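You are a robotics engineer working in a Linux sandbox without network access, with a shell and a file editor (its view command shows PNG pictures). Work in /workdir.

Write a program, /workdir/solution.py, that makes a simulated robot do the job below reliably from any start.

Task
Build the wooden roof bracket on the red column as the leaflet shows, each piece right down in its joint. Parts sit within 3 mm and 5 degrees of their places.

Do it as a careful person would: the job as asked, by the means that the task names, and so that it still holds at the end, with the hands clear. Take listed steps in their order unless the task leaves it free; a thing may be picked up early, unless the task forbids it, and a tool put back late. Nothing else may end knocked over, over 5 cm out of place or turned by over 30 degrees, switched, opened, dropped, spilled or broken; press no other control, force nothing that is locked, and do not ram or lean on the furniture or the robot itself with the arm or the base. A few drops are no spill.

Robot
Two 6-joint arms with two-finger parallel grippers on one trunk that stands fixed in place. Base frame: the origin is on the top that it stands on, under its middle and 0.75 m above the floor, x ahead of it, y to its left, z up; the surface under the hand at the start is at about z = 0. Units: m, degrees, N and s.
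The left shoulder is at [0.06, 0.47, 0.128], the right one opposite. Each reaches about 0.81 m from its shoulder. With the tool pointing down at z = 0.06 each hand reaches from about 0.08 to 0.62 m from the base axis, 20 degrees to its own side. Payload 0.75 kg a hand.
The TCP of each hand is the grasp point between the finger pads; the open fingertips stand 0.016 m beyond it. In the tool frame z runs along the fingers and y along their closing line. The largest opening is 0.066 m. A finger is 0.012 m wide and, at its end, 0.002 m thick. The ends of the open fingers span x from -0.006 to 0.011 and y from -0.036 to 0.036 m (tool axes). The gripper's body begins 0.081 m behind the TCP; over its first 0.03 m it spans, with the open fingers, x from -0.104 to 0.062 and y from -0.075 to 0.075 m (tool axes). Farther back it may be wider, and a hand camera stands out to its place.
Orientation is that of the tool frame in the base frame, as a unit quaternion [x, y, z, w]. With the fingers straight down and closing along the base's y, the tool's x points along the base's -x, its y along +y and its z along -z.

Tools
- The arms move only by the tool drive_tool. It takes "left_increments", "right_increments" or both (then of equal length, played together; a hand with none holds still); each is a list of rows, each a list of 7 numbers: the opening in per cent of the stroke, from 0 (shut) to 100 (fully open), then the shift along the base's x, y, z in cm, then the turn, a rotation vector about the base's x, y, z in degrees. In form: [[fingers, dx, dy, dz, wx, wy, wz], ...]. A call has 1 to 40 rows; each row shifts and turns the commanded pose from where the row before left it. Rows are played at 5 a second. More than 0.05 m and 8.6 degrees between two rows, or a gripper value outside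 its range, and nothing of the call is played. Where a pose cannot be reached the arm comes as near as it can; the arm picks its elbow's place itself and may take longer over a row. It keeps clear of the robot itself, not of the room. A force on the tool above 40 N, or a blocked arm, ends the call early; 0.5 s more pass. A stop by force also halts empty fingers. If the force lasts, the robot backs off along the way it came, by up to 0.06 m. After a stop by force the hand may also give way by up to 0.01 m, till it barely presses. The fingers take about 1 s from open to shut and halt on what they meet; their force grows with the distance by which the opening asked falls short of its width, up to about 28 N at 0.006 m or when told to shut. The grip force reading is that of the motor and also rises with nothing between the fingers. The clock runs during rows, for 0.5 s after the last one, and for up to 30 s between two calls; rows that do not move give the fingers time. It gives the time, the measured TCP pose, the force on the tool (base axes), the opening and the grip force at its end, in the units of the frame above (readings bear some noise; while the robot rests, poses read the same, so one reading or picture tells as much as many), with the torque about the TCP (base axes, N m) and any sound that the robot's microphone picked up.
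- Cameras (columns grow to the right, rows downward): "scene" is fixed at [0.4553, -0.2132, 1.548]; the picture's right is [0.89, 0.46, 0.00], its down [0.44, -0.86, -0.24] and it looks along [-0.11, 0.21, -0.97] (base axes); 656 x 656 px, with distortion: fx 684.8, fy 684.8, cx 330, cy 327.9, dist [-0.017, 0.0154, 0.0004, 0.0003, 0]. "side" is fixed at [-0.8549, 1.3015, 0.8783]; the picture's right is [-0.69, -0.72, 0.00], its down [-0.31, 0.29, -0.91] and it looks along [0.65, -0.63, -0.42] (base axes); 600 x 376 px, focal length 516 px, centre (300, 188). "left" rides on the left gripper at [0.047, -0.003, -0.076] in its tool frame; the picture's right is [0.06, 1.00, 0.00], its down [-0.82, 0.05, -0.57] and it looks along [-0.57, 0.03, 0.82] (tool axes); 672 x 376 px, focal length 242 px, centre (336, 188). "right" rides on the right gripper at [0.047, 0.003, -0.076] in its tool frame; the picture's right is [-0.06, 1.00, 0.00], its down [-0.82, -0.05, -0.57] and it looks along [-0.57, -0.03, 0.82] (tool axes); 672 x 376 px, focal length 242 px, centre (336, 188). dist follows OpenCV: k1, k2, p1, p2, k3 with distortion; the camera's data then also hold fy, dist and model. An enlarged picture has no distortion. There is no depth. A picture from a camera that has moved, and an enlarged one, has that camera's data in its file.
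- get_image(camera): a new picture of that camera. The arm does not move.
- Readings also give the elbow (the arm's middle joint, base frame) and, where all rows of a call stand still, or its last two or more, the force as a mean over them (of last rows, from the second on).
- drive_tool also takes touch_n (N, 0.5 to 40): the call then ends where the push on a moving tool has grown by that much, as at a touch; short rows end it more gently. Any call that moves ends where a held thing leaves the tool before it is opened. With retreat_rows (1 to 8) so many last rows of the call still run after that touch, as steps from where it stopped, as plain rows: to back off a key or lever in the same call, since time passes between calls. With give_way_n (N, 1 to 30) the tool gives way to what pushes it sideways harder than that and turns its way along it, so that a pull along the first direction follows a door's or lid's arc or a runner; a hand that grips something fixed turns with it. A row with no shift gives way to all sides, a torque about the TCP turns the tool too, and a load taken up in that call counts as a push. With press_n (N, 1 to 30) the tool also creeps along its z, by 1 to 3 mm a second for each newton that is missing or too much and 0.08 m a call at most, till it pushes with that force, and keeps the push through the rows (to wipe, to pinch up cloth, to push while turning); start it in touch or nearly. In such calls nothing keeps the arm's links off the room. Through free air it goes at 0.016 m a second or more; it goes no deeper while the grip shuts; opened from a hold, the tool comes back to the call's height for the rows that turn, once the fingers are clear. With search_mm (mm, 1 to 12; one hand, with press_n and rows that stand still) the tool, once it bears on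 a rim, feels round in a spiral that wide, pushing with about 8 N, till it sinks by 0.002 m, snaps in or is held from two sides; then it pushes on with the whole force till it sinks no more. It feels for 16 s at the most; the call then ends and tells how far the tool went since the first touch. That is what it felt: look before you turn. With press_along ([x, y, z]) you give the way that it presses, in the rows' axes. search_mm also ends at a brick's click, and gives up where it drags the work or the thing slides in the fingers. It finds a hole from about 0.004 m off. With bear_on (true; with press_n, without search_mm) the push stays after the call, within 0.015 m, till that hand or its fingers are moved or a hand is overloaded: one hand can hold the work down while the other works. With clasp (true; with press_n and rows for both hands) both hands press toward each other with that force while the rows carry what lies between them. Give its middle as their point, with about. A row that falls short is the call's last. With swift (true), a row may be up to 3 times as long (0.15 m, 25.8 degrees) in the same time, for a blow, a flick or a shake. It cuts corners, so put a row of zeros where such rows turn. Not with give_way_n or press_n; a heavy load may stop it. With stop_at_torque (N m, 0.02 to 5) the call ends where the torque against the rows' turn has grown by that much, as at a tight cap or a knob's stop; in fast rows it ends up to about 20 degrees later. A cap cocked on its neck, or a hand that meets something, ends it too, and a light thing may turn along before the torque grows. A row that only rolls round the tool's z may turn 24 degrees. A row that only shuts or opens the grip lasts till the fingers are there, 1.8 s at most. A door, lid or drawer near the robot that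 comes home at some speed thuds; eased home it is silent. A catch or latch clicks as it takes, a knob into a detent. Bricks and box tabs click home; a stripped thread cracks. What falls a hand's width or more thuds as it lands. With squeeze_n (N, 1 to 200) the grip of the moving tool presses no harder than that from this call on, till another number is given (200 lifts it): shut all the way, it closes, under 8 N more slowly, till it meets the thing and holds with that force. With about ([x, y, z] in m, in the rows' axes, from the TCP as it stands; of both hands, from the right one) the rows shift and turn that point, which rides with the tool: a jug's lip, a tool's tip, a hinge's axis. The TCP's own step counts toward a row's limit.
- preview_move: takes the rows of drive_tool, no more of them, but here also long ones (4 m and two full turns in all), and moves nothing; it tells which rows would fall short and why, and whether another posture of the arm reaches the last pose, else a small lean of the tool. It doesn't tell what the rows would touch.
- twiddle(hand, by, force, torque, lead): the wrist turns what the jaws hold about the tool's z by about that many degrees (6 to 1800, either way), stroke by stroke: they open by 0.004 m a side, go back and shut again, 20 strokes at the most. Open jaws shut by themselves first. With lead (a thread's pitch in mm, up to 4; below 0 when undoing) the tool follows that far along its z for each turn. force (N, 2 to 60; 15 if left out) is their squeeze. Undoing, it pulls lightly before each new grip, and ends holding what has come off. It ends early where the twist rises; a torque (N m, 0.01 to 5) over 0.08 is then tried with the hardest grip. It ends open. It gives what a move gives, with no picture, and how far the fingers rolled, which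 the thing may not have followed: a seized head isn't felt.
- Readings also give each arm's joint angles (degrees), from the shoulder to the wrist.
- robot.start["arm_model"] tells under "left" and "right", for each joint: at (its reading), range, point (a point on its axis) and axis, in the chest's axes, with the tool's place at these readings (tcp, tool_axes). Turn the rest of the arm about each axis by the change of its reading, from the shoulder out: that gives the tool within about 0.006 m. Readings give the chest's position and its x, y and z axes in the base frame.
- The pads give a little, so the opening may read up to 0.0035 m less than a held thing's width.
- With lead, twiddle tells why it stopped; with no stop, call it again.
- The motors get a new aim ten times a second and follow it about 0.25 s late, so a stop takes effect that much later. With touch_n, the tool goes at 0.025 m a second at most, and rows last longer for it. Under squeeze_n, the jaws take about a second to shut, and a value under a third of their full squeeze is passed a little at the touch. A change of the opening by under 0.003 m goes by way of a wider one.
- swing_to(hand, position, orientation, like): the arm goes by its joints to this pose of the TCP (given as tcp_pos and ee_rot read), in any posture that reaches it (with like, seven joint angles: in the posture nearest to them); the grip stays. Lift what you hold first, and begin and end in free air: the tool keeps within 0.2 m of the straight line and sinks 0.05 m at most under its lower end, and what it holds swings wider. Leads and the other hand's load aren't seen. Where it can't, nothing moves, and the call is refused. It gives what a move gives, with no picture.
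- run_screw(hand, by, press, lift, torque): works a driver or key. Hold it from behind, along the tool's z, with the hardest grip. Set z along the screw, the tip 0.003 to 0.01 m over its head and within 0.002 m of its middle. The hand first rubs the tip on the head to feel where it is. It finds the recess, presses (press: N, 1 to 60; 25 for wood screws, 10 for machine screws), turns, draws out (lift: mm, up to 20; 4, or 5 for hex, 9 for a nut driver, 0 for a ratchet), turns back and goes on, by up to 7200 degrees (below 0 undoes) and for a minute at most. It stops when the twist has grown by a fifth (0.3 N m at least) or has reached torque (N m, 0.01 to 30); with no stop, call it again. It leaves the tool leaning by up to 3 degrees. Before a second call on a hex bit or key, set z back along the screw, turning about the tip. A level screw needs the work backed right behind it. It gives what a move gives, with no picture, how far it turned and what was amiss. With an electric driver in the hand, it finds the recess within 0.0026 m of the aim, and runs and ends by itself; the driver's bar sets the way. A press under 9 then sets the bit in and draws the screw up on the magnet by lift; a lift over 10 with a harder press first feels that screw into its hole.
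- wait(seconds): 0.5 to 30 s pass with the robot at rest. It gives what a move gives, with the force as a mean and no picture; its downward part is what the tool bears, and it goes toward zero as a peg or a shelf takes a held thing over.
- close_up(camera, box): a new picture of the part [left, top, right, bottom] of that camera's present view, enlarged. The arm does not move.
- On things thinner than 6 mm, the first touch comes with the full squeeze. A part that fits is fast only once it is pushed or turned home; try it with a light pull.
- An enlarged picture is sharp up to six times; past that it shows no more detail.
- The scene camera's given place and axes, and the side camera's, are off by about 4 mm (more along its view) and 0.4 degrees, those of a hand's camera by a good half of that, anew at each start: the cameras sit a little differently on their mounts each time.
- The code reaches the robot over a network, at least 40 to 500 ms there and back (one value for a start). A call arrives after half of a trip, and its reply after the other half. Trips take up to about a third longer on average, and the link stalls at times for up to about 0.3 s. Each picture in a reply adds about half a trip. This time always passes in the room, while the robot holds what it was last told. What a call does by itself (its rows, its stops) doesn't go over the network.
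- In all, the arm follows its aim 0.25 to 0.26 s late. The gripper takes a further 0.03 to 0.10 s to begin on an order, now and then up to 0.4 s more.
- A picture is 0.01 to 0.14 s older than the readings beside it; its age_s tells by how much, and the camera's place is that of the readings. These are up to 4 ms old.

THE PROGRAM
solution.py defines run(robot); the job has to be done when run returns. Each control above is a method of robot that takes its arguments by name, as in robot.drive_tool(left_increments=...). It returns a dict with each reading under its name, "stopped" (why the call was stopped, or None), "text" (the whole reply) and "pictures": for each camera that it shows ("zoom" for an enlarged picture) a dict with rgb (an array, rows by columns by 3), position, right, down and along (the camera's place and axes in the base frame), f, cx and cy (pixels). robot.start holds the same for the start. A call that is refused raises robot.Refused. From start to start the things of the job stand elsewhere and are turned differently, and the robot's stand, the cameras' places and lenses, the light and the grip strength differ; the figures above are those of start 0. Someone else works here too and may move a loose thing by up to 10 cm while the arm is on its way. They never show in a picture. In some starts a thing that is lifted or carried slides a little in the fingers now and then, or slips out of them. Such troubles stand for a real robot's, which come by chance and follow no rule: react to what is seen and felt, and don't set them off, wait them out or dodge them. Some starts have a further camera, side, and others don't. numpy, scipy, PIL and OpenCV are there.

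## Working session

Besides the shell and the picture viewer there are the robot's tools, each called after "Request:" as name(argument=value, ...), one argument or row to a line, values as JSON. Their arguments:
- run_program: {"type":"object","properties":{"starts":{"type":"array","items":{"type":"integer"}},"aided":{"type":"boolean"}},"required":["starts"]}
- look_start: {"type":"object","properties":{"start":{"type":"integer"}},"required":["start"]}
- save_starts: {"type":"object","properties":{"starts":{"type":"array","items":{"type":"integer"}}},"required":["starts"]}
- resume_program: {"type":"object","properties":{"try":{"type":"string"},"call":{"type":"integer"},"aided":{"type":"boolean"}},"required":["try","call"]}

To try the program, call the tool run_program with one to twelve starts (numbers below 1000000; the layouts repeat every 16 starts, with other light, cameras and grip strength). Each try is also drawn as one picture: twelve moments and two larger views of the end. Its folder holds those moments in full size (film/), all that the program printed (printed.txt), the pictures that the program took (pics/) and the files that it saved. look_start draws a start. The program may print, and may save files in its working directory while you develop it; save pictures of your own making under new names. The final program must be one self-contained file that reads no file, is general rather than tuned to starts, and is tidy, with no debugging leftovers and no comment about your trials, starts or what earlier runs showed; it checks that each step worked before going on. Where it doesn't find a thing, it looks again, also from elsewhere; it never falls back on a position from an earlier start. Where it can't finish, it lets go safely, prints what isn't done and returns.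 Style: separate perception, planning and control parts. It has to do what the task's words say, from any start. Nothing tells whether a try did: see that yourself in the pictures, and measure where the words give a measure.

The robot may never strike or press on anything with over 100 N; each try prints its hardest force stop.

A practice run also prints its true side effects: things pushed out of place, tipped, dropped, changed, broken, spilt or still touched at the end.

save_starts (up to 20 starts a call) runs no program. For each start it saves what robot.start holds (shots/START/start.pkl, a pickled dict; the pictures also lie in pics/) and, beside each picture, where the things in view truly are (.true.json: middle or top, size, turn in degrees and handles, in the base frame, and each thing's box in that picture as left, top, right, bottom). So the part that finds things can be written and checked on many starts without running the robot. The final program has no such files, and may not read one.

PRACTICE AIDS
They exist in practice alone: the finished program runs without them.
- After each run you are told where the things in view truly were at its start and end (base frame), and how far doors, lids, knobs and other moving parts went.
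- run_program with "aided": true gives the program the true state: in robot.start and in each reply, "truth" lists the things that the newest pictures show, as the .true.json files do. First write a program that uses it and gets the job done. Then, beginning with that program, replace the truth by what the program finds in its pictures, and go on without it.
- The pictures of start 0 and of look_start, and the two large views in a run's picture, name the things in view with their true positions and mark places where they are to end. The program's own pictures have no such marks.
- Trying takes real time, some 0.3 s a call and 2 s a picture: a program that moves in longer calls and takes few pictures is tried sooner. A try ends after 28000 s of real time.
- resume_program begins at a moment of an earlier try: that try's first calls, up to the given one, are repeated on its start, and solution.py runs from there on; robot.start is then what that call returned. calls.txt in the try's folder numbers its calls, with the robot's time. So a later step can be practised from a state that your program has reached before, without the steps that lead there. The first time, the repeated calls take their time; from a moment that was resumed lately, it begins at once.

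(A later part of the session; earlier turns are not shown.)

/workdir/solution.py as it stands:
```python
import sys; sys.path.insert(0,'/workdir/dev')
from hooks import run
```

```bash
cd /workdir; wc -l src/*.py; ls runs | tail -5; cat dev/build.py; cat src/a_geometry.py src/b_parts.py
```

```text
   229 src/a_geometry.py
   147 src/b_parts.py
   292 src/c_model.py
   285 src/d_tracker.py
   235 src/e_finder.py
   209 src/f_eyes.py
   459 src/g_planner.py
   178 src/h_drive.py
   362 src/i_job.py
  2396 total
030_start3
030_start4
030_start6
030_start9
031_start3
"""python3 dev/build.py [dev|final]: joins src/ into one file."""
import glob,re,sys
text=''
for path in sorted(glob.glob('/workdir/src/?_*.py')):
    s=re.sub(r'^from [a-z]_\w+ import \*\n+','',open(path).read())
    text+=('\n\n' if text else '')+s.rstrip('\n')+'\n'
compile(text,'solution.py','exec')
open('/workdir/dev/frozen.py','w').write(text)
if sys.argv[1:]==['final']: open('/workdir/solution.py','w').write(text)
else: open('/workdir/solution.py','w').write("import sys; sys.path.insert(0,'/workdir/dev')\nfrom hooks import run\n")
print(len(text.split('\n')),'lines')
"""Builds the wooden roof bracket on the red column.

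Parts of this file:
  geometry    rigid motions, and solid models of the pieces and of the hand
  perception  finds the pieces in pictures and fits their models to the edges seen there
  planning    chooses arm, grasp, viewpoint and path, clear of everything known
  control     moves the arms, makes up for their friction, and works through the leaflet

Lengths are in metres and angles in radians, unless a name or a comment says otherwise.
"""
import itertools
from collections import Counter
from contextlib import suppress
from dataclasses import dataclass
from functools import cached_property

import cv2
import numpy as np
from scipy.linalg import block_diag
from scipy.spatial import ConvexHull
from scipy.spatial.transform import Rotation

# =============================================================================================
# Geometry
# =============================================================================================

MM = 0.001
DEG = np.pi / 180
UP = np.array([0.0, 0.0, 1.0])
norm = np.linalg.norm


def rot_x(angle):
    c, s = np.cos(angle), np.sin(angle)
    return np.array([[1, 0, 0], [0, c, -s], [0, s, c]])


def rot_y(angle):
    c, s = np.cos(angle), np.sin(angle)
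    return np.array([[c, 0, s], [0, 1, 0], [-s, 0, c]])


def rot_z(angle):
    c, s = np.cos(angle), np.sin(angle)
    return np.array([[c, -s, 0], [s, c, 0], [0, 0, 1]])


def to_matrix(turn):
    return cv2.Rodrigues(np.asarray(turn, float))[0]


def to_turn(matrix):
    return Rotation.from_matrix(matrix).as_rotvec()


def pose(place=(0, 0, 0), axes=None):
    result = np.eye(4)
    result[:3, 3] = place
    if axes is not None:
        result[:3, :3] = axes
    return result


def inverse(frame):
    return pose(-frame[:3, :3].T @ frame[:3, 3], frame[:3, :3].T)


def apply(frame, points):
    return np.asarray(points) @ frame[:3, :3].T + frame[:3, 3]


def shifted(frame, shift):
    return pose(frame[:3, 3] + shift, frame[:3, :3])


def nudged(frame, step):
    """The frame after a shift step[:3] and a turn step[3:], both in its own axes."""
    return frame @ pose(step[:3], to_matrix(step[3:]))


def step_between(first, second):
    """The step for which nudged(first, step) is second."""
    between = inverse(first) @ second
    return np.r_[between[:3, 3], to_turn(between[:3, :3])]


def yaw_of(frame):
    return np.arctan2(frame[1, 0], frame[0, 0])


def tilt_of(frame):
    return np.arccos(np.clip(frame[2, 2], -1, 1))


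def wrap(angle, period=2 * np.pi):
    return (angle + period / 2) % period - period / 2


def unit(vectors):
    return vectors / np.maximum(norm(vectors, axis=-1, keepdims=True), 1e-12)


NEUTRAL, WOOD, GREEN, BLUE, RED, STONE, BLACK = range(7)


class Solid:
    """A union of convex lumps, each of one colour, with points sampled along its edges."""

    def __init__(self, lumps, spacing=0.7 * MM):
        self.lumps = [np.asarray(corners, float) for corners, _ in lumps]
        self.colours = np.array([colour for _, colour in lumps])
        hulls = [ConvexHull(corners) for corners in self.lumps]
        planes = [np.unique(np.round(hull.equations, 7), axis=0) for hull in hulls]
        self.planes = np.tile([0.0, 0.0, 0.0, -1.0], (len(planes), max(map(len, planes)), 1))
        for padded, own in zip(self.planes, planes):
            padded[:len(own)] = own
        self.corners = np.vstack(self.lumps)
        self.low, self.high = self.corners.min(0), self.corners.max(0)
        self.middle = (self.low + self.high) / 2
        self.radius = norm(self.corners - self.middle, axis=1).max()
        self.spacing = spacing
        if spacing:
            self._sample_edges(hulls)

    def gap(self, points):
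        """About how far each point is outside the solid; negative inside."""
        return (self.planes[..., :3] @ points.T + self.planes[..., 3:]).max(1).min(0)

    def cast(self, origin, rays):
        """For each ray: how many of its lengths lie before the solid, and the colour met."""
        rate = self.planes[..., :3] @ rays.T
        height = self.planes @ np.r_[origin, 1]
        crossing = -height[..., None] / np.where(np.abs(rate) < 1e-12, 1e-12, rate)
        enter = np.where(rate <= -1e-12, crossing, 0.0).max(1)
        leave = np.where(rate > -1e-12, crossing, np.inf).min(1)
        depth = np.where(enter < leave, enter, np.inf)
        return depth.min(0), self.colours[depth.argmin(0)]

    @cached_property
    def skin(self):
        """Points all over the surface, the closer together the thinner the lump."""
        points = []
        for corners in self.lumps:
            hull = ConvexHull(corners)
            spacing = np.clip(hull.volume ** (1 / 3) / 3.5, 3.5 * MM, 16 * MM)
            dense = [corners]
            for triangle in corners[hull.simplices]:
                count = int(2 * norm(triangle - np.roll(triangle, 1, axis=0), axis=1).max() / spacing) + 1
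                shares = [(i, j, count - i - j) for i in range(count + 1) for j in range(count + 1 - i)]
                dense.append(np.array(shares) / count @ triangle)
            dense = np.vstack(dense)
            points += [corners, dense[np.unique(np.round(dense / spacing), axis=0, return_index=True)[1]]]
        return np.vstack(points)

    def _sample_edges(self, hulls):
        rows = []
        for hull, colour in zip(hulls, self.colours):
            for facet, neighbours in enumerate(hull.neighbors):
                for corner, other in enumerate(neighbours):
                    faces = hull.equations[[facet, other], :3]
                    if other < facet or faces[0] @ faces[1] > 0.9999:
                        continue
                    start, end = hull.points[np.delete(hull.simplices[facet], corner)]
                    count = max(1, int(norm(end - start) / self.spacing))
                    points = start + np.outer((np.arange(count) + 0.5) / count, end - start)
                    common = np.r_[unit(end - start), faces.ravel(), colour, len(rows)]
                    rows.append(np.c_[points, np.tile(common, (count, 1)), np.arange(count)])
        rows = np.vstack(rows)
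        points, first, second = rows[:, :3], rows[:, 6:9], rows[:, 9:12]
        cosine = np.sum(first * second, axis=1, keepdims=True)
        outside = np.ones(len(rows), bool)
        for this, that in ((first, second), (second, first)):
            over_face = points + 2e-5 * this - 2e-4 * unit(that - cosine * this)
            past_edge = points - 1e-5 * this + 2e-4 * unit(that - cosine * this)
            outside &= (self.gap(over_face) > 0) & (self.gap(past_edge) > 0)
        rows = rows[outside]
        self.points, self.tangents = rows[:, :3], rows[:, 3:6]
        self.faces = rows[:, 6:12].reshape(-1, 2, 3)
        self.edge_colours, self.edge_ids, self.edge_ranks = rows[:, 12:].astype(int).T


class Body:
    """A frame, perhaps carried by another and perhaps with a shape."""

    def __init__(self, local, solid=None, carrier=None):
        self.local, self.solid, self.carrier = local.copy(), solid, carrier

    @property
    def world(self):
        return self.local if self.carrier is None else self.carrier.world @ self.local

    @property
    def middle(self):
        return apply(self.world, self.solid.middle)

    def chain(self):
        return [self] + (self.carrier.chain() if self.carrier else [])

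    def hand_to(self, carrier):
        """Changes the carrier and keeps the pose."""
        self.local = self.world if carrier is None else inverse(carrier.world) @ self.world
        self.carrier = carrier


def snapshot(bodies):
    """A function that puts these bodies back to where they are now."""
    kept = {body: body.local.copy() for body in bodies}

    def restore():
        for body, local in kept.items():
            body.local = local.copy()
    return restore


def square(side, z, x=0.0):
    return [(x + i * side / 2, j * side / 2, z) for i in (-1, 1) for j in (-1, 1)]


def ring(radius, z, count=32):
    angles = np.arange(count) * 2 * np.pi / count
    return [(radius * np.cos(angle), radius * np.sin(angle), z) for angle in angles]


def box(xs, ys, zs):
    return list(itertools.product(xs, ys, zs))


def solid_from_mm(lumps, **options):
    return Solid([(np.array(corners) * MM, colour) for corners, colour in lumps], **options)
from a_geometry import *

# ---------------------------------------------------------------------------------------------
# The pieces, in millimetres: origin in the middle of the underside, x along the slot or the bar
# ---------------------------------------------------------------------------------------------

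HALF_SLOT, CHAMFER = 8.4, 1.35


def peg(side, low, high, x=0.0):
    return square(side, low, x) + square(side, high - 1.25, x) + square(side - 2.5, high, x), WOOD


def small_block():
    lumps = [(square(21, 0) + square(28, 8) + square(28, 12), WOOD)]
    for y in (-1, 1):
        lumps.append((box((-14, 14), (y * HALF_SLOT, y * 14), (12, 20 - CHAMFER))
                      + box((-14, 14), (y * (HALF_SLOT + CHAMFER), y * 14), [20]), WOOD))
    return solid_from_mm(lumps)


def large_block():
    lumps = [(square(42, 0) + square(56, 14) + square(56, 21), WOOD)]
    wide, narrow = np.array([HALF_SLOT, 28]), np.array([HALF_SLOT + CHAMFER, 28])
    for x, y in itertools.product((-1, 1), repeat=2):
        lumps.append((box(x * wide, y * wide, (21, 33 - CHAMFER)) + box(x * narrow, y * narrow, [33]), WOOD))
    return solid_from_mm(lumps)


def bar(colour, half, pegs):
    """A green bar is notched from above, a blue one from below."""
    if pegs:
        profile = [(half - 26, 0), (half - 15, 2), (half - 6, 6.5), (half, 13), (half, 22)]
    else:
        profile = [(half - 12, 0), (half, 9), (half, 14), (half - 8, 22)]
    if colour == GREEN:
        profile += [(HALF_SLOT, 0), (HALF_SLOT, 22 - CHAMFER), (HALF_SLOT + CHAMFER, 22)]
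    else:
        profile += [(HALF_SLOT + CHAMFER, 0), (HALF_SLOT, CHAMFER), (HALF_SLOT, 22)]
    sides = (-7.95, 7.95)
    lumps = [([(end * x, y, z) for x, z in profile for y in sides], colour) for end in (-1, 1)]
    lumps.append((box((-HALF_SLOT, HALF_SLOT), sides, (0, 11) if colour == GREEN else (11, 22)), colour))
    return solid_from_mm(lumps + [peg(8, 22, 28, end * (half - 11)) for end in (-1, 1) if pegs])


def tray_rim(length, width):
    x, y = length / 2, width / 2
    walls = [((i * x, i * (x - 3.5)), (-y, y)) for i in (-1, 1)] + [((-x, x), (j * y, j * (y - 3.5))) for j in (-1, 1)]
    return solid_from_mm([(box(xs, ys, (0, 12)), NEUTRAL) for xs, ys in walls], spacing=None)


def column():
    return solid_from_mm([(square(128.6, 0) + square(128.6, 19.3), STONE),
                          (ring(35.3, 19.3) + ring(35.3, 26) + ring(24, 31.7), STONE),
                          (ring(22, 32) + ring(22, 79.2) + ring(19.45, 85), RED), peg(16, 85, 94)])


@dataclass(eq=False)
class Kind:
    name: str
    solid: Solid
    colour: int
    symmetry: int        # in how many turns about its z it looks the same
    toppled: tuple = ()  # the turns that lay it on its other faces
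    grips: tuple = ()    # where the pads may go: x and z (mm), the hand's heading (degrees), and a cost

    @property
    def width(self):
        return 2 * self.solid.high[1]

    @property
    def is_bar(self):
        return self.solid.high[0] > 2 * self.width

    @property
    def core(self):
        """The middle of its body, without pegs."""
        return 11 * MM * UP if self.is_bar else self.solid.middle

    def alike(self, frame):
        """The poses in which it looks as it does in this one."""
        return [frame @ pose(axes=rot_z(2 * np.pi * turn / self.symmetry)) for turn in range(self.symmetry)]

    def rests(self, toppled):
        """Its poses on a surface at z = 0, with its middle over the origin."""
        turns = (np.eye(3),) + (self.toppled if toppled else ())
        return [pose(np.r_[-(turn @ self.solid.middle)[:2], -(self.solid.corners @ turn[2]).min()], turn)
                for turn in turns]


class Piece(Body):
    def __init__(self, kind, local):
        super().__init__(local, kind.solid)
        self.kind = kind


ROLLED = (rot_x(90 * DEG), rot_x(180 * DEG))
COLUMN = Kind('column', column(), RED, 4)
LARGE = Kind('large block', large_block(), WOOD, 4, ROLLED + (rot_x(63.4 * DEG),), [(0, 16, 0, 0.0)])
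SMALL = Kind('small block', small_block(), WOOD, 2, ROLLED + (rot_x(66.4 * DEG), rot_y(90 * DEG), rot_y(66.4 * DEG)),
             [(0, 13.5, 0, 0.0), (0, 17, 0, 0.8), (0, 20.5, 0, 2.5), (0, 11.5, 90, 1.5)])
BARS = [[Kind(name.format(word), bar(colour, half, pegs), colour, 2, ROLLED,
              [(end * x, 12, 0, x / 120 + 0.4 * (end > 0)) for x in spots for end in (-1, 1)])
         for word, colour in (('green', GREEN), ('blue', BLUE))]
        for name, half, pegs, spots in (('short {} arm', 62, True, (43,)), ('long {} arm', 100, True, (23, 80)),
                                        ('{} beam', 122, False, (28, 55)))]

TRAYS = (tray_rim(280.5, 300.5), tray_rim(250, 250))
TRAY_FLOOR = 4 * MM

# The leaflet is an A3 sheet that leans back; its origin is in the middle of its lower edge.
SHEET = np.array([(0, 210, 0), (0, -210, 0), (148, -210, 257), (148, 210, 257)]) * MM
LEAFLET = Solid([(np.vstack([SHEET, SHEET[:2] + [185 * MM, 0, 0]]), NEUTRAL)], spacing=None)


# ---------------------------------------------------------------------------------------------
# The robot, in millimetres; the hand in the tool's axes, a finger with its origin on its pad
# ---------------------------------------------------------------------------------------------

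def finger_tip(side):
    return box((-1.3, 8.6), (0, side * 1.7), [15.2]) + box((-11.8, 14.6), (side * 2.8, side * 15), [-14.8])


def finger(side):
    root = box((-11.8, 14.6), (0, side * 15), [-14.8]) + box((-23, 28), (0, side * 22), (-40, -54))
    return [(finger_tip(side), BLACK), (root, BLACK), (box((-19, 21), (0, side * 22), (-54, -80)), BLACK)]


def hulk(*lumps):
    """A solid that is only to be kept clear of."""
    return solid_from_mm([(corners, BLACK) for corners in lumps], spacing=None)


STROKE = 66 * MM
PAD = np.array([3, 0, 8]) * MM  # the point between the pads that bears on a piece
FINGERS = {side: solid_from_mm(finger(side), spacing=None) for side in (-1, 1)}
PALM = hulk(box((-28, 28), (-75, 75), (-79, -108)), box((20, 63), (-13, 13), (-70, -100)),
            box((-107, -92), (-25, 25), (-98, -128)) + box((-74, -25), (-25, 25), (-112, -146)),
            box((-38, 38), (-36, 36), (-108, -245)))
LINK = hulk(box((-35, 35), (-40, 40), (-30, 310)))
ARM_BASE = hulk(ring(105, 0, 8) + ring(105, 25, 8), ring(72, 0, 8) + ring(72, 150, 8))
ARM_BASE_ROOM = hulk(ring(105, 0, 16) + ring(105, 65, 16) + ring(72, 90, 16), ring(72, 0, 16) + ring(72, 150, 16))
POLE = hulk(ring(45, 0, 8) + ring(36, 70, 8), ring(20, 50, 8) + [(x - 160, y, z) for x, y, z in ring(20, 610, 8)])
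# What lies beyond the work area is not known, so the hands stay above it, and on this side of the leaflet's back.
OUTSKIRTS = hulk(box((-300, 800), (-1300, -620), (0, 150)), box((-300, 800), (850, 1300), (0, 150)),
                 box((430, 800), (-1300, -580), (0, 280)))
WALL = hulk(box((0, 200), (-1300, 1300), (0, 900)))
```

```bash
cd /workdir; cat src/c_model.py src/d_tracker.py
```

```text
from b_parts import *

# =============================================================================================
# Model: what is known of the arms and of the work
# =============================================================================================

SIDES = ('left', 'right')
WAIST, SHOULDER = 0, 1
MIRRORED = (True, False, False, True, False, True)  # the joints that the left arm counts the other way round

# Maps of the table have one cell for each point of AREA.
AREA_LOW, AREA_HIGH = np.array([-0.06, -0.62]), np.array([0.74, 0.82])
CELL = 2 * MM
AREA = np.stack(np.meshgrid(*(np.arange(a, b, CELL) for a, b in zip(AREA_LOW, AREA_HIGH)), indexing='ij'), axis=-1)


def to_cells(points):
    return (np.asarray(points)[..., :2] - AREA_LOW) / CELL


def tool_pose(place, heading, lean=0.0):
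    """The fingers point down, leaning towards the heading, with the camera behind them."""
    return pose(place, rot_z(heading) @ rot_y(np.pi - lean))


class Kinematics:
    """Six joints: waist, shoulder, elbow, forearm roll, wrist pitch and wrist roll."""

    def __init__(self, start, side):
        model = start['arm_model'][side]
        shoulder, elbow, wrist = np.array(model['point'])[[1, 3, 5]]
        self.shoulder = shoulder + start['chest position']
        self.lengths = norm([elbow - shoulder, wrist - elbow, model['tcp'] - wrist], axis=1)
        outward = np.cross(model['axis'][1], UP)
        self.crank = np.arctan2((elbow - shoulder) @ outward, (elbow - shoulder) @ UP) - model['at'][1] * DEG
        self.limits = np.delete(model['range'], 2, axis=0) * DEG + [5 * DEG, -5 * DEG]
        self.limits[2, 0] = self.crank + 15 * DEG
        self.limits[4, 0] = 12 * DEG

    def frames(self, joints):
        """The frames of upper arm, forearm and tool, each with z along it."""
        waist = rot_z(joints[0])
        upper = pose(self.shoulder, waist @ rot_y(joints[1] + self.crank))
        fore = pose(self.shoulder + upper[:3, 2] * self.lengths[0], waist @ rot_y(joints[1] + joints[2]))
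        axes = fore[:3, :3] @ rot_z(joints[3]) @ rot_y(joints[4]) @ rot_z(joints[5])
        return upper, fore, pose(fore[:3, 3] + fore[:3, 2] * self.lengths[1] + axes[:, 2] * self.lengths[2], axes)

    def tool(self, joints):
        return self.frames(joints)[2]

    def joints(self, tool):
        """The joint angles that come nearest to this pose of the tool."""
        upper, fore, hand = self.lengths
        wrist = tool[:3, 3] - tool[:3, 2] * hand - self.shoulder
        span = np.clip(norm(wrist), 0.05, upper + fore - 1e-6)
        waist, line = np.arctan2(wrist[1], wrist[0]), np.arctan2(norm(wrist[:2]), wrist[2])
        first = line - np.arccos((upper ** 2 + span ** 2 - fore ** 2) / (2 * upper * span))
        second = line + np.arccos((fore ** 2 + span ** 2 - upper ** 2) / (2 * fore * span))
        rest = (rot_z(waist) @ rot_y(second)).T @ tool[:3, :3]
        return np.array([waist, first - self.crank, second - first + self.crank, np.arctan2(rest[1, 2], rest[0, 2]),
                         np.arccos(np.clip(rest[2, 2], -1, 1)), np.arctan2(rest[2, 1], -rest[2, 0])])

    def leeway(self, joints):
        """How far the joints are from their limits, and the wrist from the waist's axis; negative out of reach."""
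        radius = self.lengths[:2] @ np.sin([joints[1] + self.crank, joints[1] + joints[2]])
        return min((joints - self.limits[:, 0]).min(), (self.limits[:, 1] - joints).min(), 4 * (radius - 0.11))

    def jacobian(self, joints, point):
        """Shift of a point on the tool, and the tool's turn, for each joint (base axes)."""
        upper, fore, tool = self.frames(joints)
        wrist = tool[:3, 3] - tool[:3, 2] * self.lengths[2]
        axes = np.array([UP, upper[:3, 1], upper[:3, 1], fore[:3, 2],
                         fore[:3, :3] @ rot_z(joints[3])[:, 1], tool[:3, 2]])
        pivots = np.array([self.shoulder, self.shoulder, fore[:3, 3], wrist, wrist, wrist])
        return np.c_[np.cross(axes, point - pivots), axes].T


def camera_pose(data):
    axes = np.column_stack([data['right'], data['down'], data['along']])
    return pose(data['position'], Rotation.from_matrix(axes).as_matrix())


class Hand:
    """One arm. Its tool truly is off the readings by a drift and a twist, which the looks find."""

    def __init__(self, start, side):
        self.side, self.kinematics = side, Kinematics(start, side)
        self.outward = 1 if side == 'left' else -1
        self.drift, self.twist, self.sightings = np.zeros(3), np.zeros(3), []
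        self.tool = Body(np.eye(4))
        self.fingers = {sign: Body(np.eye(4), solid, self.tool) for sign, solid in FINGERS.items()}
        self.palm = Body(np.eye(4), PALM, self.tool)
        self.links = [Body(np.eye(4), LINK), Body(np.eye(4), LINK)]
        self.base = Body(pose(self.kinematics.shoulder * [1, 1, 0]), ARM_BASE)
        self.held = None
        self.setbacks = 0   # since it took that piece
        self.failures = []  # postures in which something did not work
        self.read(start)
        axes = Rotation.from_matrix(np.transpose(start['arm_model'][side]['tool_axes'])).as_matrix()
        self.mount = inverse(pose(self.reading[:3, 3], axes)) @ camera_pose(start['pictures'][side])
        self.camera = Body(self.mount, carrier=self.tool)

    @property
    def bodies(self):
        return [*self.fingers.values(), self.palm, *self.links]

    def read(self, reply):
        self.opening = reply[self.side + '_grip_width']
        self.angles = np.delete(reply[self.side + '_joint angles'], 2) * DEG * np.where(MIRRORED, -self.outward, 1)
        for sign, body in self.fingers.items():
            body.local = pose((0, sign * self.opening / 2, 0))
        self.stand_at(pose(reply[self.side + '_tcp_pos'], Rotation.from_quat(reply[self.side + '_ee_rot']).as_matrix()))

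    def stand_at(self, reading):
        self.reading, self.joints = reading, self.kinematics.joints(reading)
        self.tool.local = self.corrected(reading)
        self.links[0].local, self.links[1].local, _ = self.kinematics.frames(self.joints)

    def corrected(self, reading):
        return pose(reading[:3, 3] + self.drift, reading[:3, :3] @ to_matrix(self.twist))

    def tool_at(self, joints):
        return self.corrected(self.kinematics.tool(joints))

    def joints_for(self, tool):
        return self.kinematics.joints(pose(tool[:3, 3] - self.drift, tool[:3, :3] @ to_matrix(-self.twist)))

    def note_sighting(self):
        """Takes drift and twist from the tool's fitted pose."""
        self.drift = self.tool.local[:3, 3] - self.reading[:3, 3]
        self.twist = to_turn(self.reading[:3, :3].T @ self.tool.local[:3, :3])
        self.sightings = [(joints, error) for joints, error in self.sightings if norm(joints - self.joints) > 0.15]
        self.sightings.append((self.joints, np.r_[self.drift, self.twist]))

    def excess(self):
        """The level motion that takes the tool back to within what an arm can be off its readings."""
        place = self.tool.local[:3, 3]
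        shift, yaw = (place - self.reading[:3, 3]) * [1, 1, 0], yaw_of(self.tool.local @ inverse(self.reading))
        shift *= max(0.0, 1 - 18 * MM / max(norm(shift), MM))
        return pose(place - shift, rot_z(np.clip(yaw, -6 * DEG, 6 * DEG) - yaw)) @ pose(-place)

    def recall(self, joints):
        """Takes drift and twist from the sightings in postures like this one."""
        postures, errors = map(np.array, zip(*self.sightings or [(joints, np.zeros(6))]))
        weights = 1 / (0.3 + norm((postures - joints) * [2, 2, 2, 1, 1, 0.5], axis=1)) ** 3
        self.drift, self.twist = np.split(np.average(errors, axis=0, weights=weights), 2)
        self.stand_at(self.reading)

    def take(self, piece):
        """The closing fingers have centred the piece and turned two of its faces flush with them."""
        piece.hand_to(self.tool)
        axes = piece.local[:3, :3]
        across = axes[:, np.abs(axes[1]).argmax()]
        turn = Rotation.align_vectors([[0, np.sign(across[1]), 0]], [across])[0].as_matrix()
        pivot = apply(piece.local, np.clip(apply(inverse(piece.local), PAD), piece.solid.low, piece.solid.high))
        piece.local = pose(pivot, turn) @ pose(-pivot) @ piece.local
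        piece.local[1, 3] -= apply(piece.local, piece.kind.core)[1]
        self.held, self.setbacks = piece, 0

    def give_up(self):
        piece, self.held = self.held, None
        piece.hand_to(None)
        return piece


@dataclass(eq=False)
class Seat:
    """The place of one piece in the bracket."""
    kind: Kind
    nominal: np.ndarray          # its pose in the column's frame
    carrier: 'Seat' = None       # the seat that it moves with
    guides: tuple = ()           # the seats whose pieces it has to meet
    gates: tuple = ()            # how high above its place it enters a joint
    play: tuple = (0, 0, 0)      # how far it may stray: along, across and in yaw
    lead: float = 0.0            # how far along x it is best aimed off: a push there tips the bracket towards it
    piece: Piece = None

    @property
    def home(self):
        return inverse(self.carrier.nominal) @ self.nominal


def leaflet_seats():
    """The column's seat, then those of the pieces in the leaflet's order. Green lies along x."""
    column = Seat(COLUMN, np.eye(4))
    large = Seat(LARGE, pose(85 * MM * UP), column, (column,), (9 * MM,), (0.25 * MM, 0.25 * MM, 1.5 * DEG))
    seats, under, carriers = [column, large], (large,), (large, large)
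    for tier, kinds in enumerate(BARS):
        level, ears, play = (106 + 34 * tier) * MM, 8 * MM if tier else 12 * MM, (0.8 * MM, 0.35 * MM, 0.5 * DEG)
        green = Seat(kinds[0], pose(level * UP), carriers[0], under, (ears,), play)
        blue = Seat(kinds[1], pose(level * UP, rot_z(90 * DEG)), carriers[1], under + (green,) * len(under),
                    (22 * MM, max(ears, 11 * MM)), play)
        carriers = (green, blue)
        under = tuple(Seat(SMALL, arm.nominal @ pose((end * (arm.kind.solid.high[0] - 11 * MM), 0, 22 * MM)),
                           arm, (arm,), (6 * MM,), (0.25 * MM, 0.25 * MM, 2 * DEG), end * 0.4 * MM)
                      for arm in carriers for end in (-1, 1) if kinds is not BARS[-1])
        seats += carriers + under
    return seats


class Site:
    """The hands, the bracket as far as it stands, and the pieces that lie about."""

    def __init__(self, start):
        self.hands = [Hand(start, side) for side in SIDES]
        self.seats = leaflet_seats()
        self.loose = []
        self.leaflet = None
        self.trays = []
        self.located = False  # whether the column's place is known
        self.fixtures = [Body(np.eye(4), POLE)] + [hand.base for hand in self.hands]
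        self.rough = np.ones(AREA.shape[:2], np.float32)  # 0 where the table was seen to be bare and even

    @property
    def column(self):
        return self.seats[0].piece

    @property
    def built(self):
        return [seat.piece for seat in self.seats if seat.piece]

    @property
    def held(self):
        return [hand.held for hand in self.hands if hand.held]

    @property
    def empty(self):
        return [seat for seat in self.seats if not seat.piece]

    @property
    def depth(self):
        """How far ahead the table is known to be open."""
        return apply(self.leaflet.world, LEAFLET.corners)[:, 0].max() + 15 * MM if self.leaflet else 0.66

    def seat_for(self, kind):
        """The next seat if it takes this kind, or else the last one that does."""
        return next(seat for seat in self.empty[:1] + self.empty[::-1] if seat.kind is kind)

    def target(self, seat):
        """Where a seat's piece belongs, given where its guides really are."""
        if not all(guide.piece for guide in seat.guides):
            return self.column.world @ seat.nominal
        marks = np.array(box(*[(-8 * MM, 8 * MM)] * 3))
        ideal = np.vstack([apply(inverse(seat.nominal) @ guide.nominal, marks) for guide in seat.guides])
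        real = np.vstack([apply(guide.piece.world, marks) for guide in seat.guides])
        axes = Rotation.align_vectors(real - real.mean(0), ideal - ideal.mean(0))[0].as_matrix()
        return pose(real.mean(0) - axes @ ideal.mean(0), axes)

    def vacate(self, seat):
        """Takes a piece out of the model of the bracket, with all that rests on it, and gives these pieces."""
        pieces = [piece for above in self.seats if above.piece and seat in above.guides for piece in self.vacate(above)]
        if seat.piece:
            seat.piece.hand_to(None)
            pieces.append(seat.piece)
            seat.piece = None
        return pieces

    def uppermost(self):
        """The seats of the pieces on which nothing rests."""
        filled = [seat for seat in self.seats[1:] if seat.piece]
        return [seat for seat in filled if not any(seat in above.guides for above in filled)]

    def resting(self, piece):
        """A loose piece's pose, made level on the table or in a tray if it is nearly that."""
        if tilt_of(piece.world) > 4 * DEG or piece.world[2, 3] > 12 * MM:
            return piece.world
        inside = any(np.all(np.abs(apply(inverse(tray.world), piece.middle)) < [*tray.solid.high[:2], np.inf])
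                     for tray in self.trays)
        return pose(np.r_[piece.world[:2, 3], TRAY_FLOOR * inside], rot_z(yaw_of(piece.world)))

    def other(self, hand):
        return self.hands[1 - self.hands.index(hand)]

    def missing(self):
        """The kinds of the pieces that are still needed and whose places are not known."""
        needed = Counter(seat.kind for seat in self.seats if not (seat.piece if seat.carrier else self.located))
        return needed - Counter(piece.kind for piece in self.loose + self.held)

    def lacking(self):
        """The kind of thing, if any, that has to be found before the work can go on."""
        kind = self.empty[0].kind if self.located else COLUMN
        return None if any(piece.kind is kind for piece in self.loose + self.held) else kind

    def workspace(self):
        """The cells of the table from which a hand could take a piece."""
        nearest = np.min([norm(AREA - hand.base.world[:2, 3], axis=2) for hand in self.hands], axis=0)
        inside = np.all((AREA > (0.0, -0.6)) & (AREA < (self.depth - 0.04, 0.76)), axis=2)
        return inside & (nearest > 0.12) & (nearest < 0.68) & (norm(AREA, axis=2) > 0.06)

    def screens(self):
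        """What may hide the pieces."""
        return self.fixtures + [body for hand in self.hands for body in hand.bodies]
from c_model import *

# =============================================================================================
# Perception: pictures, and the fit of solid models to their edges
# =============================================================================================

# Each paint as log(red / green), log(blue / green), with the table's grey at zero.
PAINTS = [(NEUTRAL, 0.0, 0.0), (NEUTRAL, 0.01, -0.10), (NEUTRAL, -0.06, 0.14),
          (WOOD, 0.15, -0.22), (GREEN, -0.30, -0.11), (BLUE, -0.26, 0.36), (RED, 0.48, 0.0)]


def tints(rgb):
    logs = np.log(cv2.GaussianBlur(rgb.astype(np.float32), (0, 0), 0.8) + 8)
    return np.dstack([logs[..., 0] - logs[..., 1], logs[..., 2] - logs[..., 1]])


class Picture:
    """A pinhole picture. Pixel i covers the coordinates from i to i + 1."""

    def __init__(self, data, grey=None):
        self.f, self.centre = data['f'], np.array([data['cx'], data['cy']])
        self.rgb = np.asarray(data['rgb'])
        self.size = np.array(self.rgb.shape[1::-1])
        self.camera = camera_pose(data)
        self.smooth = cv2.GaussianBlur(self.rgb.astype(np.float32), (0, 0), 0.7)
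        self.tints = tints(self.rgb)
        self.grey = np.zeros(2) if grey is None else grey

    @cached_property
    def paints(self):
        """For each colour, how surely each pixel shows it, from 0 to 1."""
        tint = self.tints - self.grey.astype(np.float32)
        costs = np.array([(tint[..., 0] - a) ** 2 + (tint[..., 1] - b) ** 2 for _, a, b in PAINTS])
        odds = np.exp(np.maximum(costs.min(0) - costs, -0.2) / 0.009)
        odds /= odds.sum(0)
        return {colour: own for (colour, _, _), own in zip(PAINTS, odds) if colour != NEUTRAL}

    def project(self, points, camera):
        """Pixels and depths of points, seen from the given pose of the camera."""
        local = apply(inverse(camera), points)
        depth = np.maximum(local[..., 2], 1e-4)
        return local[..., :2] / depth[..., None] * self.f + self.centre, depth

    def rays(self, pixels, camera):
        flat = (np.asarray(pixels, float) - self.centre) / self.f
        local = np.concatenate([flat, np.ones(flat.shape[:-1] + (1,))], axis=-1)
        return local @ camera[:3, :3].T

    def contains(self, pixels, margin=0):
        return np.all((pixels > margin) & (pixels < self.size - margin), axis=-1)


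def sample(image, pixels):
    at = (pixels - 0.5).astype(np.float32)
    return cv2.remap(image, at[..., 0], at[..., 1], cv2.INTER_LINEAR, borderMode=cv2.BORDER_REPLICATE)


def first_hits(origin, rays, bodies):
    """For each ray: how many of its lengths lie before the first body, its colour, its index."""
    depth, colour = np.full(len(rays), np.inf), np.full(len(rays), NEUTRAL)
    which = np.full(len(rays), -1)
    directions = unit(rays)
    for index, body in enumerate(bodies):
        back = inverse(body.world)
        towards = body.middle - origin
        near = np.nonzero(towards @ towards - (directions @ towards) ** 2 < body.solid.radius ** 2)[0]
        if len(near):
            hit, paint = body.solid.cast(apply(back, origin), rays[near] @ back[:3, :3].T)
            nearer = hit < depth[near]
            depth[near[nearer]], colour[near[nearer]], which[near[nearer]] = hit[nearer], paint[nearer], index
    return depth, colour, which


@dataclass
class View:
    """A picture, the body that is its camera, and bodies that only stand in the way."""
    picture: Picture
    camera: Body
    screens: list

    @property
    def origin(self):
        return self.camera.world[:3, 3]

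    def project(self, points):
        return self.picture.project(points, self.camera.world)[0]

    def on_level(self, pixels, z):
        """The points at height z that these pixels show."""
        rays = self.picture.rays(pixels, self.camera.world)
        return self.origin + rays * ((z - self.origin[2]) / np.minimum(rays[..., 2:], -1e-3))

    def cover(self, body, others):
        """How much of the body should be in sight, and how much of that has its colour (0 to 1)."""
        corners = self.project(apply(body.world, body.solid.corners))
        pixels = np.array(list(itertools.product(*np.linspace(corners.min(0), corners.max(0), 36).T)))
        rays = self.picture.rays(pixels, self.camera.world)
        depth, colour, _ = first_hits(self.origin, rays, [body])
        own = np.isfinite(depth) & (colour != STONE)
        pixels, rays, depth, colour = pixels[own], rays[own], depth[own], colour[own]
        seen = self.picture.contains(pixels) & (first_hits(self.origin, rays, others + self.screens)[0] > depth)
        agree = sum(sample(self.picture.paints[paint], pixels[None, seen & (colour == paint)]).sum()
                    for paint in np.unique(colour[seen]))
        return seen.sum() / max(1, len(seen)), agree / max(1, seen.sum())


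class Outline:
    """Points on the edges that a camera should see of some bodies."""

    def __init__(self, view, bodies, stride):
        picture, camera = view.picture, view.camera.world
        origin = camera[:3, 3]
        columns = []
        for index, body in enumerate(bodies):
            solid, world = body.solid, body.world
            facing = np.einsum('nfk,nk->nf', solid.faces, unit(apply(inverse(world), origin) - solid.points))
            sharp = np.sum(solid.faces[:, 0] * solid.faces[:, 1], axis=1) < 0.85
            rim = facing.min(1) <= 0
            points = apply(world, solid.points)
            pixels, depth = picture.project(points, camera)
            along = picture.project(points + solid.tangents @ world[:3, :3].T * solid.spacing, camera)[0] - pixels
            every = np.maximum(1, np.round(stride / np.maximum(norm(along, axis=1), 0.05))).astype(int)
            keep = (facing.max(1) > 0) & (rim | sharp) & (depth > 0.02) & picture.contains(pixels, 4)
            keep &= (solid.edge_ranks % every == np.minimum(every // 2, 2)) & (rim | (solid.edge_colours < STONE))
            normal = unit(along[keep, ::-1] * [1, -1])
            outward = solid.faces[keep].sum(1) @ world[:3, :3].T
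            back_face = solid.faces[np.nonzero(keep)[0], facing[keep].argmin(1)] @ world[:3, :3].T
            outward = np.where(rim[keep, None], unit(outward) + 0.01 * back_face, outward)
            side = picture.project(points[keep] + 1e-4 * outward, camera)[0] - pixels[keep]
            normal *= np.where(np.sum(side * normal, axis=1) < 0, -1, 1)[:, None]
            columns.append((np.full(keep.sum(), index), solid.points[keep], points[keep], pixels[keep], normal,
                            rim[keep], solid.edge_colours[keep], solid.edge_ids[keep] + 1000 * index))
        owner, local, points, pixels, normal, rim, colour, edge = map(np.concatenate, zip(*columns))
        rays = points - origin
        depth = first_hits(origin, rays, bodies + view.screens)[0]
        keep = (1 - depth) * norm(rays, axis=1) < 0.4 * MM
        behind = np.full(len(keep), -1)
        probe = keep & rim
        outer_rays = picture.rays(pixels[probe] + 2.0 * normal[probe], camera)
        behind[probe] = first_hits(origin, outer_rays, bodies)[1]
        self.bodies, self.owner, self.local = bodies, owner[keep], local[keep]
        self.normal, self.colour, self.edge = normal[keep], colour[keep], edge[keep]
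        self.border = (rim & (behind != colour))[keep]

    def __len__(self):
        return len(self.owner)

    def points(self):
        worlds = np.array([body.world for body in self.bodies])[self.owner]
        return np.einsum('nij,nj->ni', worlds[:, :3, :3], self.local) + worlds[:, :3, 3]


def colour_steps(picture, outline, pixels, reach):
    """Offsets along the normals to where each edge's colour ends, and which were found."""
    width = 3 if reach < 10 else 5
    steps = np.arange(-reach - width, reach + width + 1.0)
    lines = pixels[:, None] + steps[None, :, None] * outline.normal[:, None]
    profile = np.zeros(lines.shape[:2], np.float32)
    for colour in (WOOD, GREEN, BLUE, RED):
        own = outline.border & (outline.colour == colour)
        if own.any():
            profile[own] = sample(picture.paints[colour], lines[own])
    kernel = np.r_[np.ones(width), 0, -np.ones(width)][None] / width
    drop = cv2.filter2D(profile, -1, kernel)[:, width:-width]
    steps = steps[width:-width]
    best = np.argmax(drop * (1 - 0.4 * (steps / reach) ** 2), axis=1)
    return steps[best], drop[np.arange(len(best)), best] > 0.45


def contrast_steps(picture, outline, pixels, reach):
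    """Offsets along the normals to the nearest clear edge in the picture, and which were found."""
    steps = np.arange(-reach - 1, reach + 1.01, 0.5)
    lines = pixels[:, None] + steps[None, :, None] * outline.normal[:, None]
    along = outline.normal[:, None, ::-1] * [1, -1]
    profile = sum(sample(picture.smooth, lines + side * along) for side in (-2, -1, 0, 1, 2)) / 5
    slope = norm(profile[:, 2:] - profile[:, :-2], axis=2)
    inner = slope[:, 1:-1]
    peaks = (inner >= slope[:, :-2]) & (inner > slope[:, 2:])
    steps = steps[2:-2]
    best = np.argmax(peaks * np.sqrt(inner) * np.exp(-0.5 * (steps / (0.7 * reach)) ** 2), axis=1)
    rows = np.arange(len(best))
    before, peak, after = (slope[rows, best + i] for i in range(3))
    refined = steps[best] + 0.25 * (before - after) / np.minimum(before - 2 * peak + after, -1e-6)
    clear = peak > 1.2 + 0.012 * profile.mean((1, 2)) + 1.3 * slope.min(1)
    return refined, peaks[rows, best] & clear


# The stages of a fit: how many pixels to search, and whether by colour or by contrast.
COARSE = ((24, True), (24, True), (12, True), (6, True), (3, False), (2, False), (2, False))
MEDIUM = COARSE[2:]
FINE = ((5, True), (3, False), (2, False), (2, False))


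class Fit:
    """Adjusts the poses of some bodies till their edges lie on those in the pictures."""

    def __init__(self):
        self.bodies, self.homes, self.stiffness = [], [], []
        self.views, self.expected, self.found = [], Counter(), Counter()

    def free(self, body, shift, turn, axes=np.eye(3), home=None):
        """Lets a body stray from its home by about so much, along and about the given axes."""
        own = body.world[:3, :3].T @ axes
        self.bodies.append(body)
        self.homes.append(body.local.copy() if home is None else home)
        self.stiffness += [own / np.broadcast_to(spread, 3) ** 2 @ own.T for spread in (shift, turn)]
        return self

    def run(self, views, bodies, stages=MEDIUM):
        prior = block_diag(*self.stiffness)
        self.views = views
        for number, (reach, by_colour) in enumerate(stages if bodies else ()):
            if number == 0 or stages[number - 1] != stages[number]:
                outlines = [Outline(view, bodies, 8 if by_colour else 5) for view in views]
            terms = [self._measure(view, outline, reach, by_colour)
                     for view, outline in zip(views, outlines) if len(outline)]
            if not terms:
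                break
            rows, offsets, weights, owner, expected = map(np.concatenate, zip(*terms))
            strayed = np.concatenate([step_between(home, body.local) for home, body in zip(self.homes, self.bodies)])
            step = np.zeros(len(strayed))
            for scale in np.geomspace(reach / 2, max(0.6, reach / 6), 4):
                trust = weights / (1 + ((offsets - rows @ step) / scale) ** 2) ** 2
                weight = prior + rows.T @ (rows * trust[:, None])
                step = np.linalg.solve(weight, rows.T @ (trust * offsets) - prior @ strayed)
            for body, own in zip(self.bodies, step.reshape(-1, 6)):
                body.local = nudged(body.local, own)
            good = np.abs(offsets - rows @ step) < (2.5 if by_colour else 1.2)
            for index, body in enumerate(bodies):
                self.expected[body] = int(np.sum(expected == index))
                self.found[body] = int(np.sum(good & (owner == index)))
        return self

    def share(self, *bodies):
        """How much of these bodies' edges the pictures bear out, from 0 to 1."""
        return sum(self.found[body] for body in bodies) / (3 + sum(self.expected[body] for body in bodies))

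    def _jacobian(self, points, gradients, body):
        """How gradients . points changes with the poses, for points that ride on the body."""
        rows = np.zeros((len(points), len(self.bodies), 6))
        for link in body.chain():
            if link in self.bodies:
                world = link.world
                gradient = gradients @ world[:3, :3]
                rows[:, self.bodies.index(link)] = np.c_[gradient, np.cross(apply(inverse(world), points), gradient)]
        return rows.reshape(len(points), 6 * len(self.bodies))

    def _measure(self, view, outline, reach, by_colour):
        picture, camera = view.picture, view.camera
        points, world = outline.points(), camera.world
        pixels, depth = picture.project(points, world)
        offsets, found = (colour_steps if by_colour else contrast_steps)(picture, outline, pixels, reach)
        usable = outline.border & (outline.colour < STONE) if by_colour else np.ones(len(outline), bool)
        points, depth, normal, owner = points[found], depth[found], outline.normal[found], outline.owner[found]
        inward = -np.sum(normal * (pixels[found] - picture.centre), axis=1) / picture.f
        gradients = np.c_[normal, inward] @ world[:3, :3].T * (picture.f / depth)[:, None]
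        rows = -self._jacobian(points, gradients, camera)
        for index in np.unique(owner):
            own = owner == index
            rows[own] += self._jacobian(points[own], gradients[own], outline.bodies[index])
        # The points of one edge share its errors, so that a long edge counts for little more than a short one.
        _, edge, count = np.unique(outline.edge[found], return_inverse=True, return_counts=True)
        slack = np.where(outline.colour[found] == STONE, 0.4, np.where(outline.border[found], 0.06, 0.12)) * MM
        shared = (slack * picture.f / depth) ** 2 + (1.0 if by_colour else 0.15) ** 2
        weights = 1 / (0.4 ** 2 + shared * count[edge] / 2)
        return rows, offsets[found], weights, owner, outline.owner[usable]


def register(mover, views, bodies, reach):
    """Shifts a body, and all that it carries, to where the colours' borders best match the pictures."""
    steps = np.linspace(-reach, reach, 13)
    shifts = np.array(box(steps, steps, steps))
    scores = np.ones(len(shifts))
    for view in views:
        outline = Outline(view, bodies, 20)
        signs = np.array([(mover in body.chain()) - (mover in view.camera.chain()) for body in bodies])[outline.owner]
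        for colour, paint in view.picture.paints.items():
            own = outline.border & (outline.colour == colour) & (signs != 0)
            if own.any():
                points = outline.points()[own] + shifts[:, None] * signs[own, None]
                pixels, depth = view.picture.project(points, view.camera.world)
                across = outline.normal[own] * (reach / 7 * view.picture.f / depth)[..., None]
                scores += np.sum(sample(paint, pixels - across) - sample(paint, pixels + across), axis=1)
    best = shifts[np.argmax(scores * (1 - 0.25 * np.sum(shifts ** 2, axis=1) / reach ** 2))]
    mover.local = nudged(mover.local, np.r_[best @ mover.world[:3, :3], 0, 0, 0])
```

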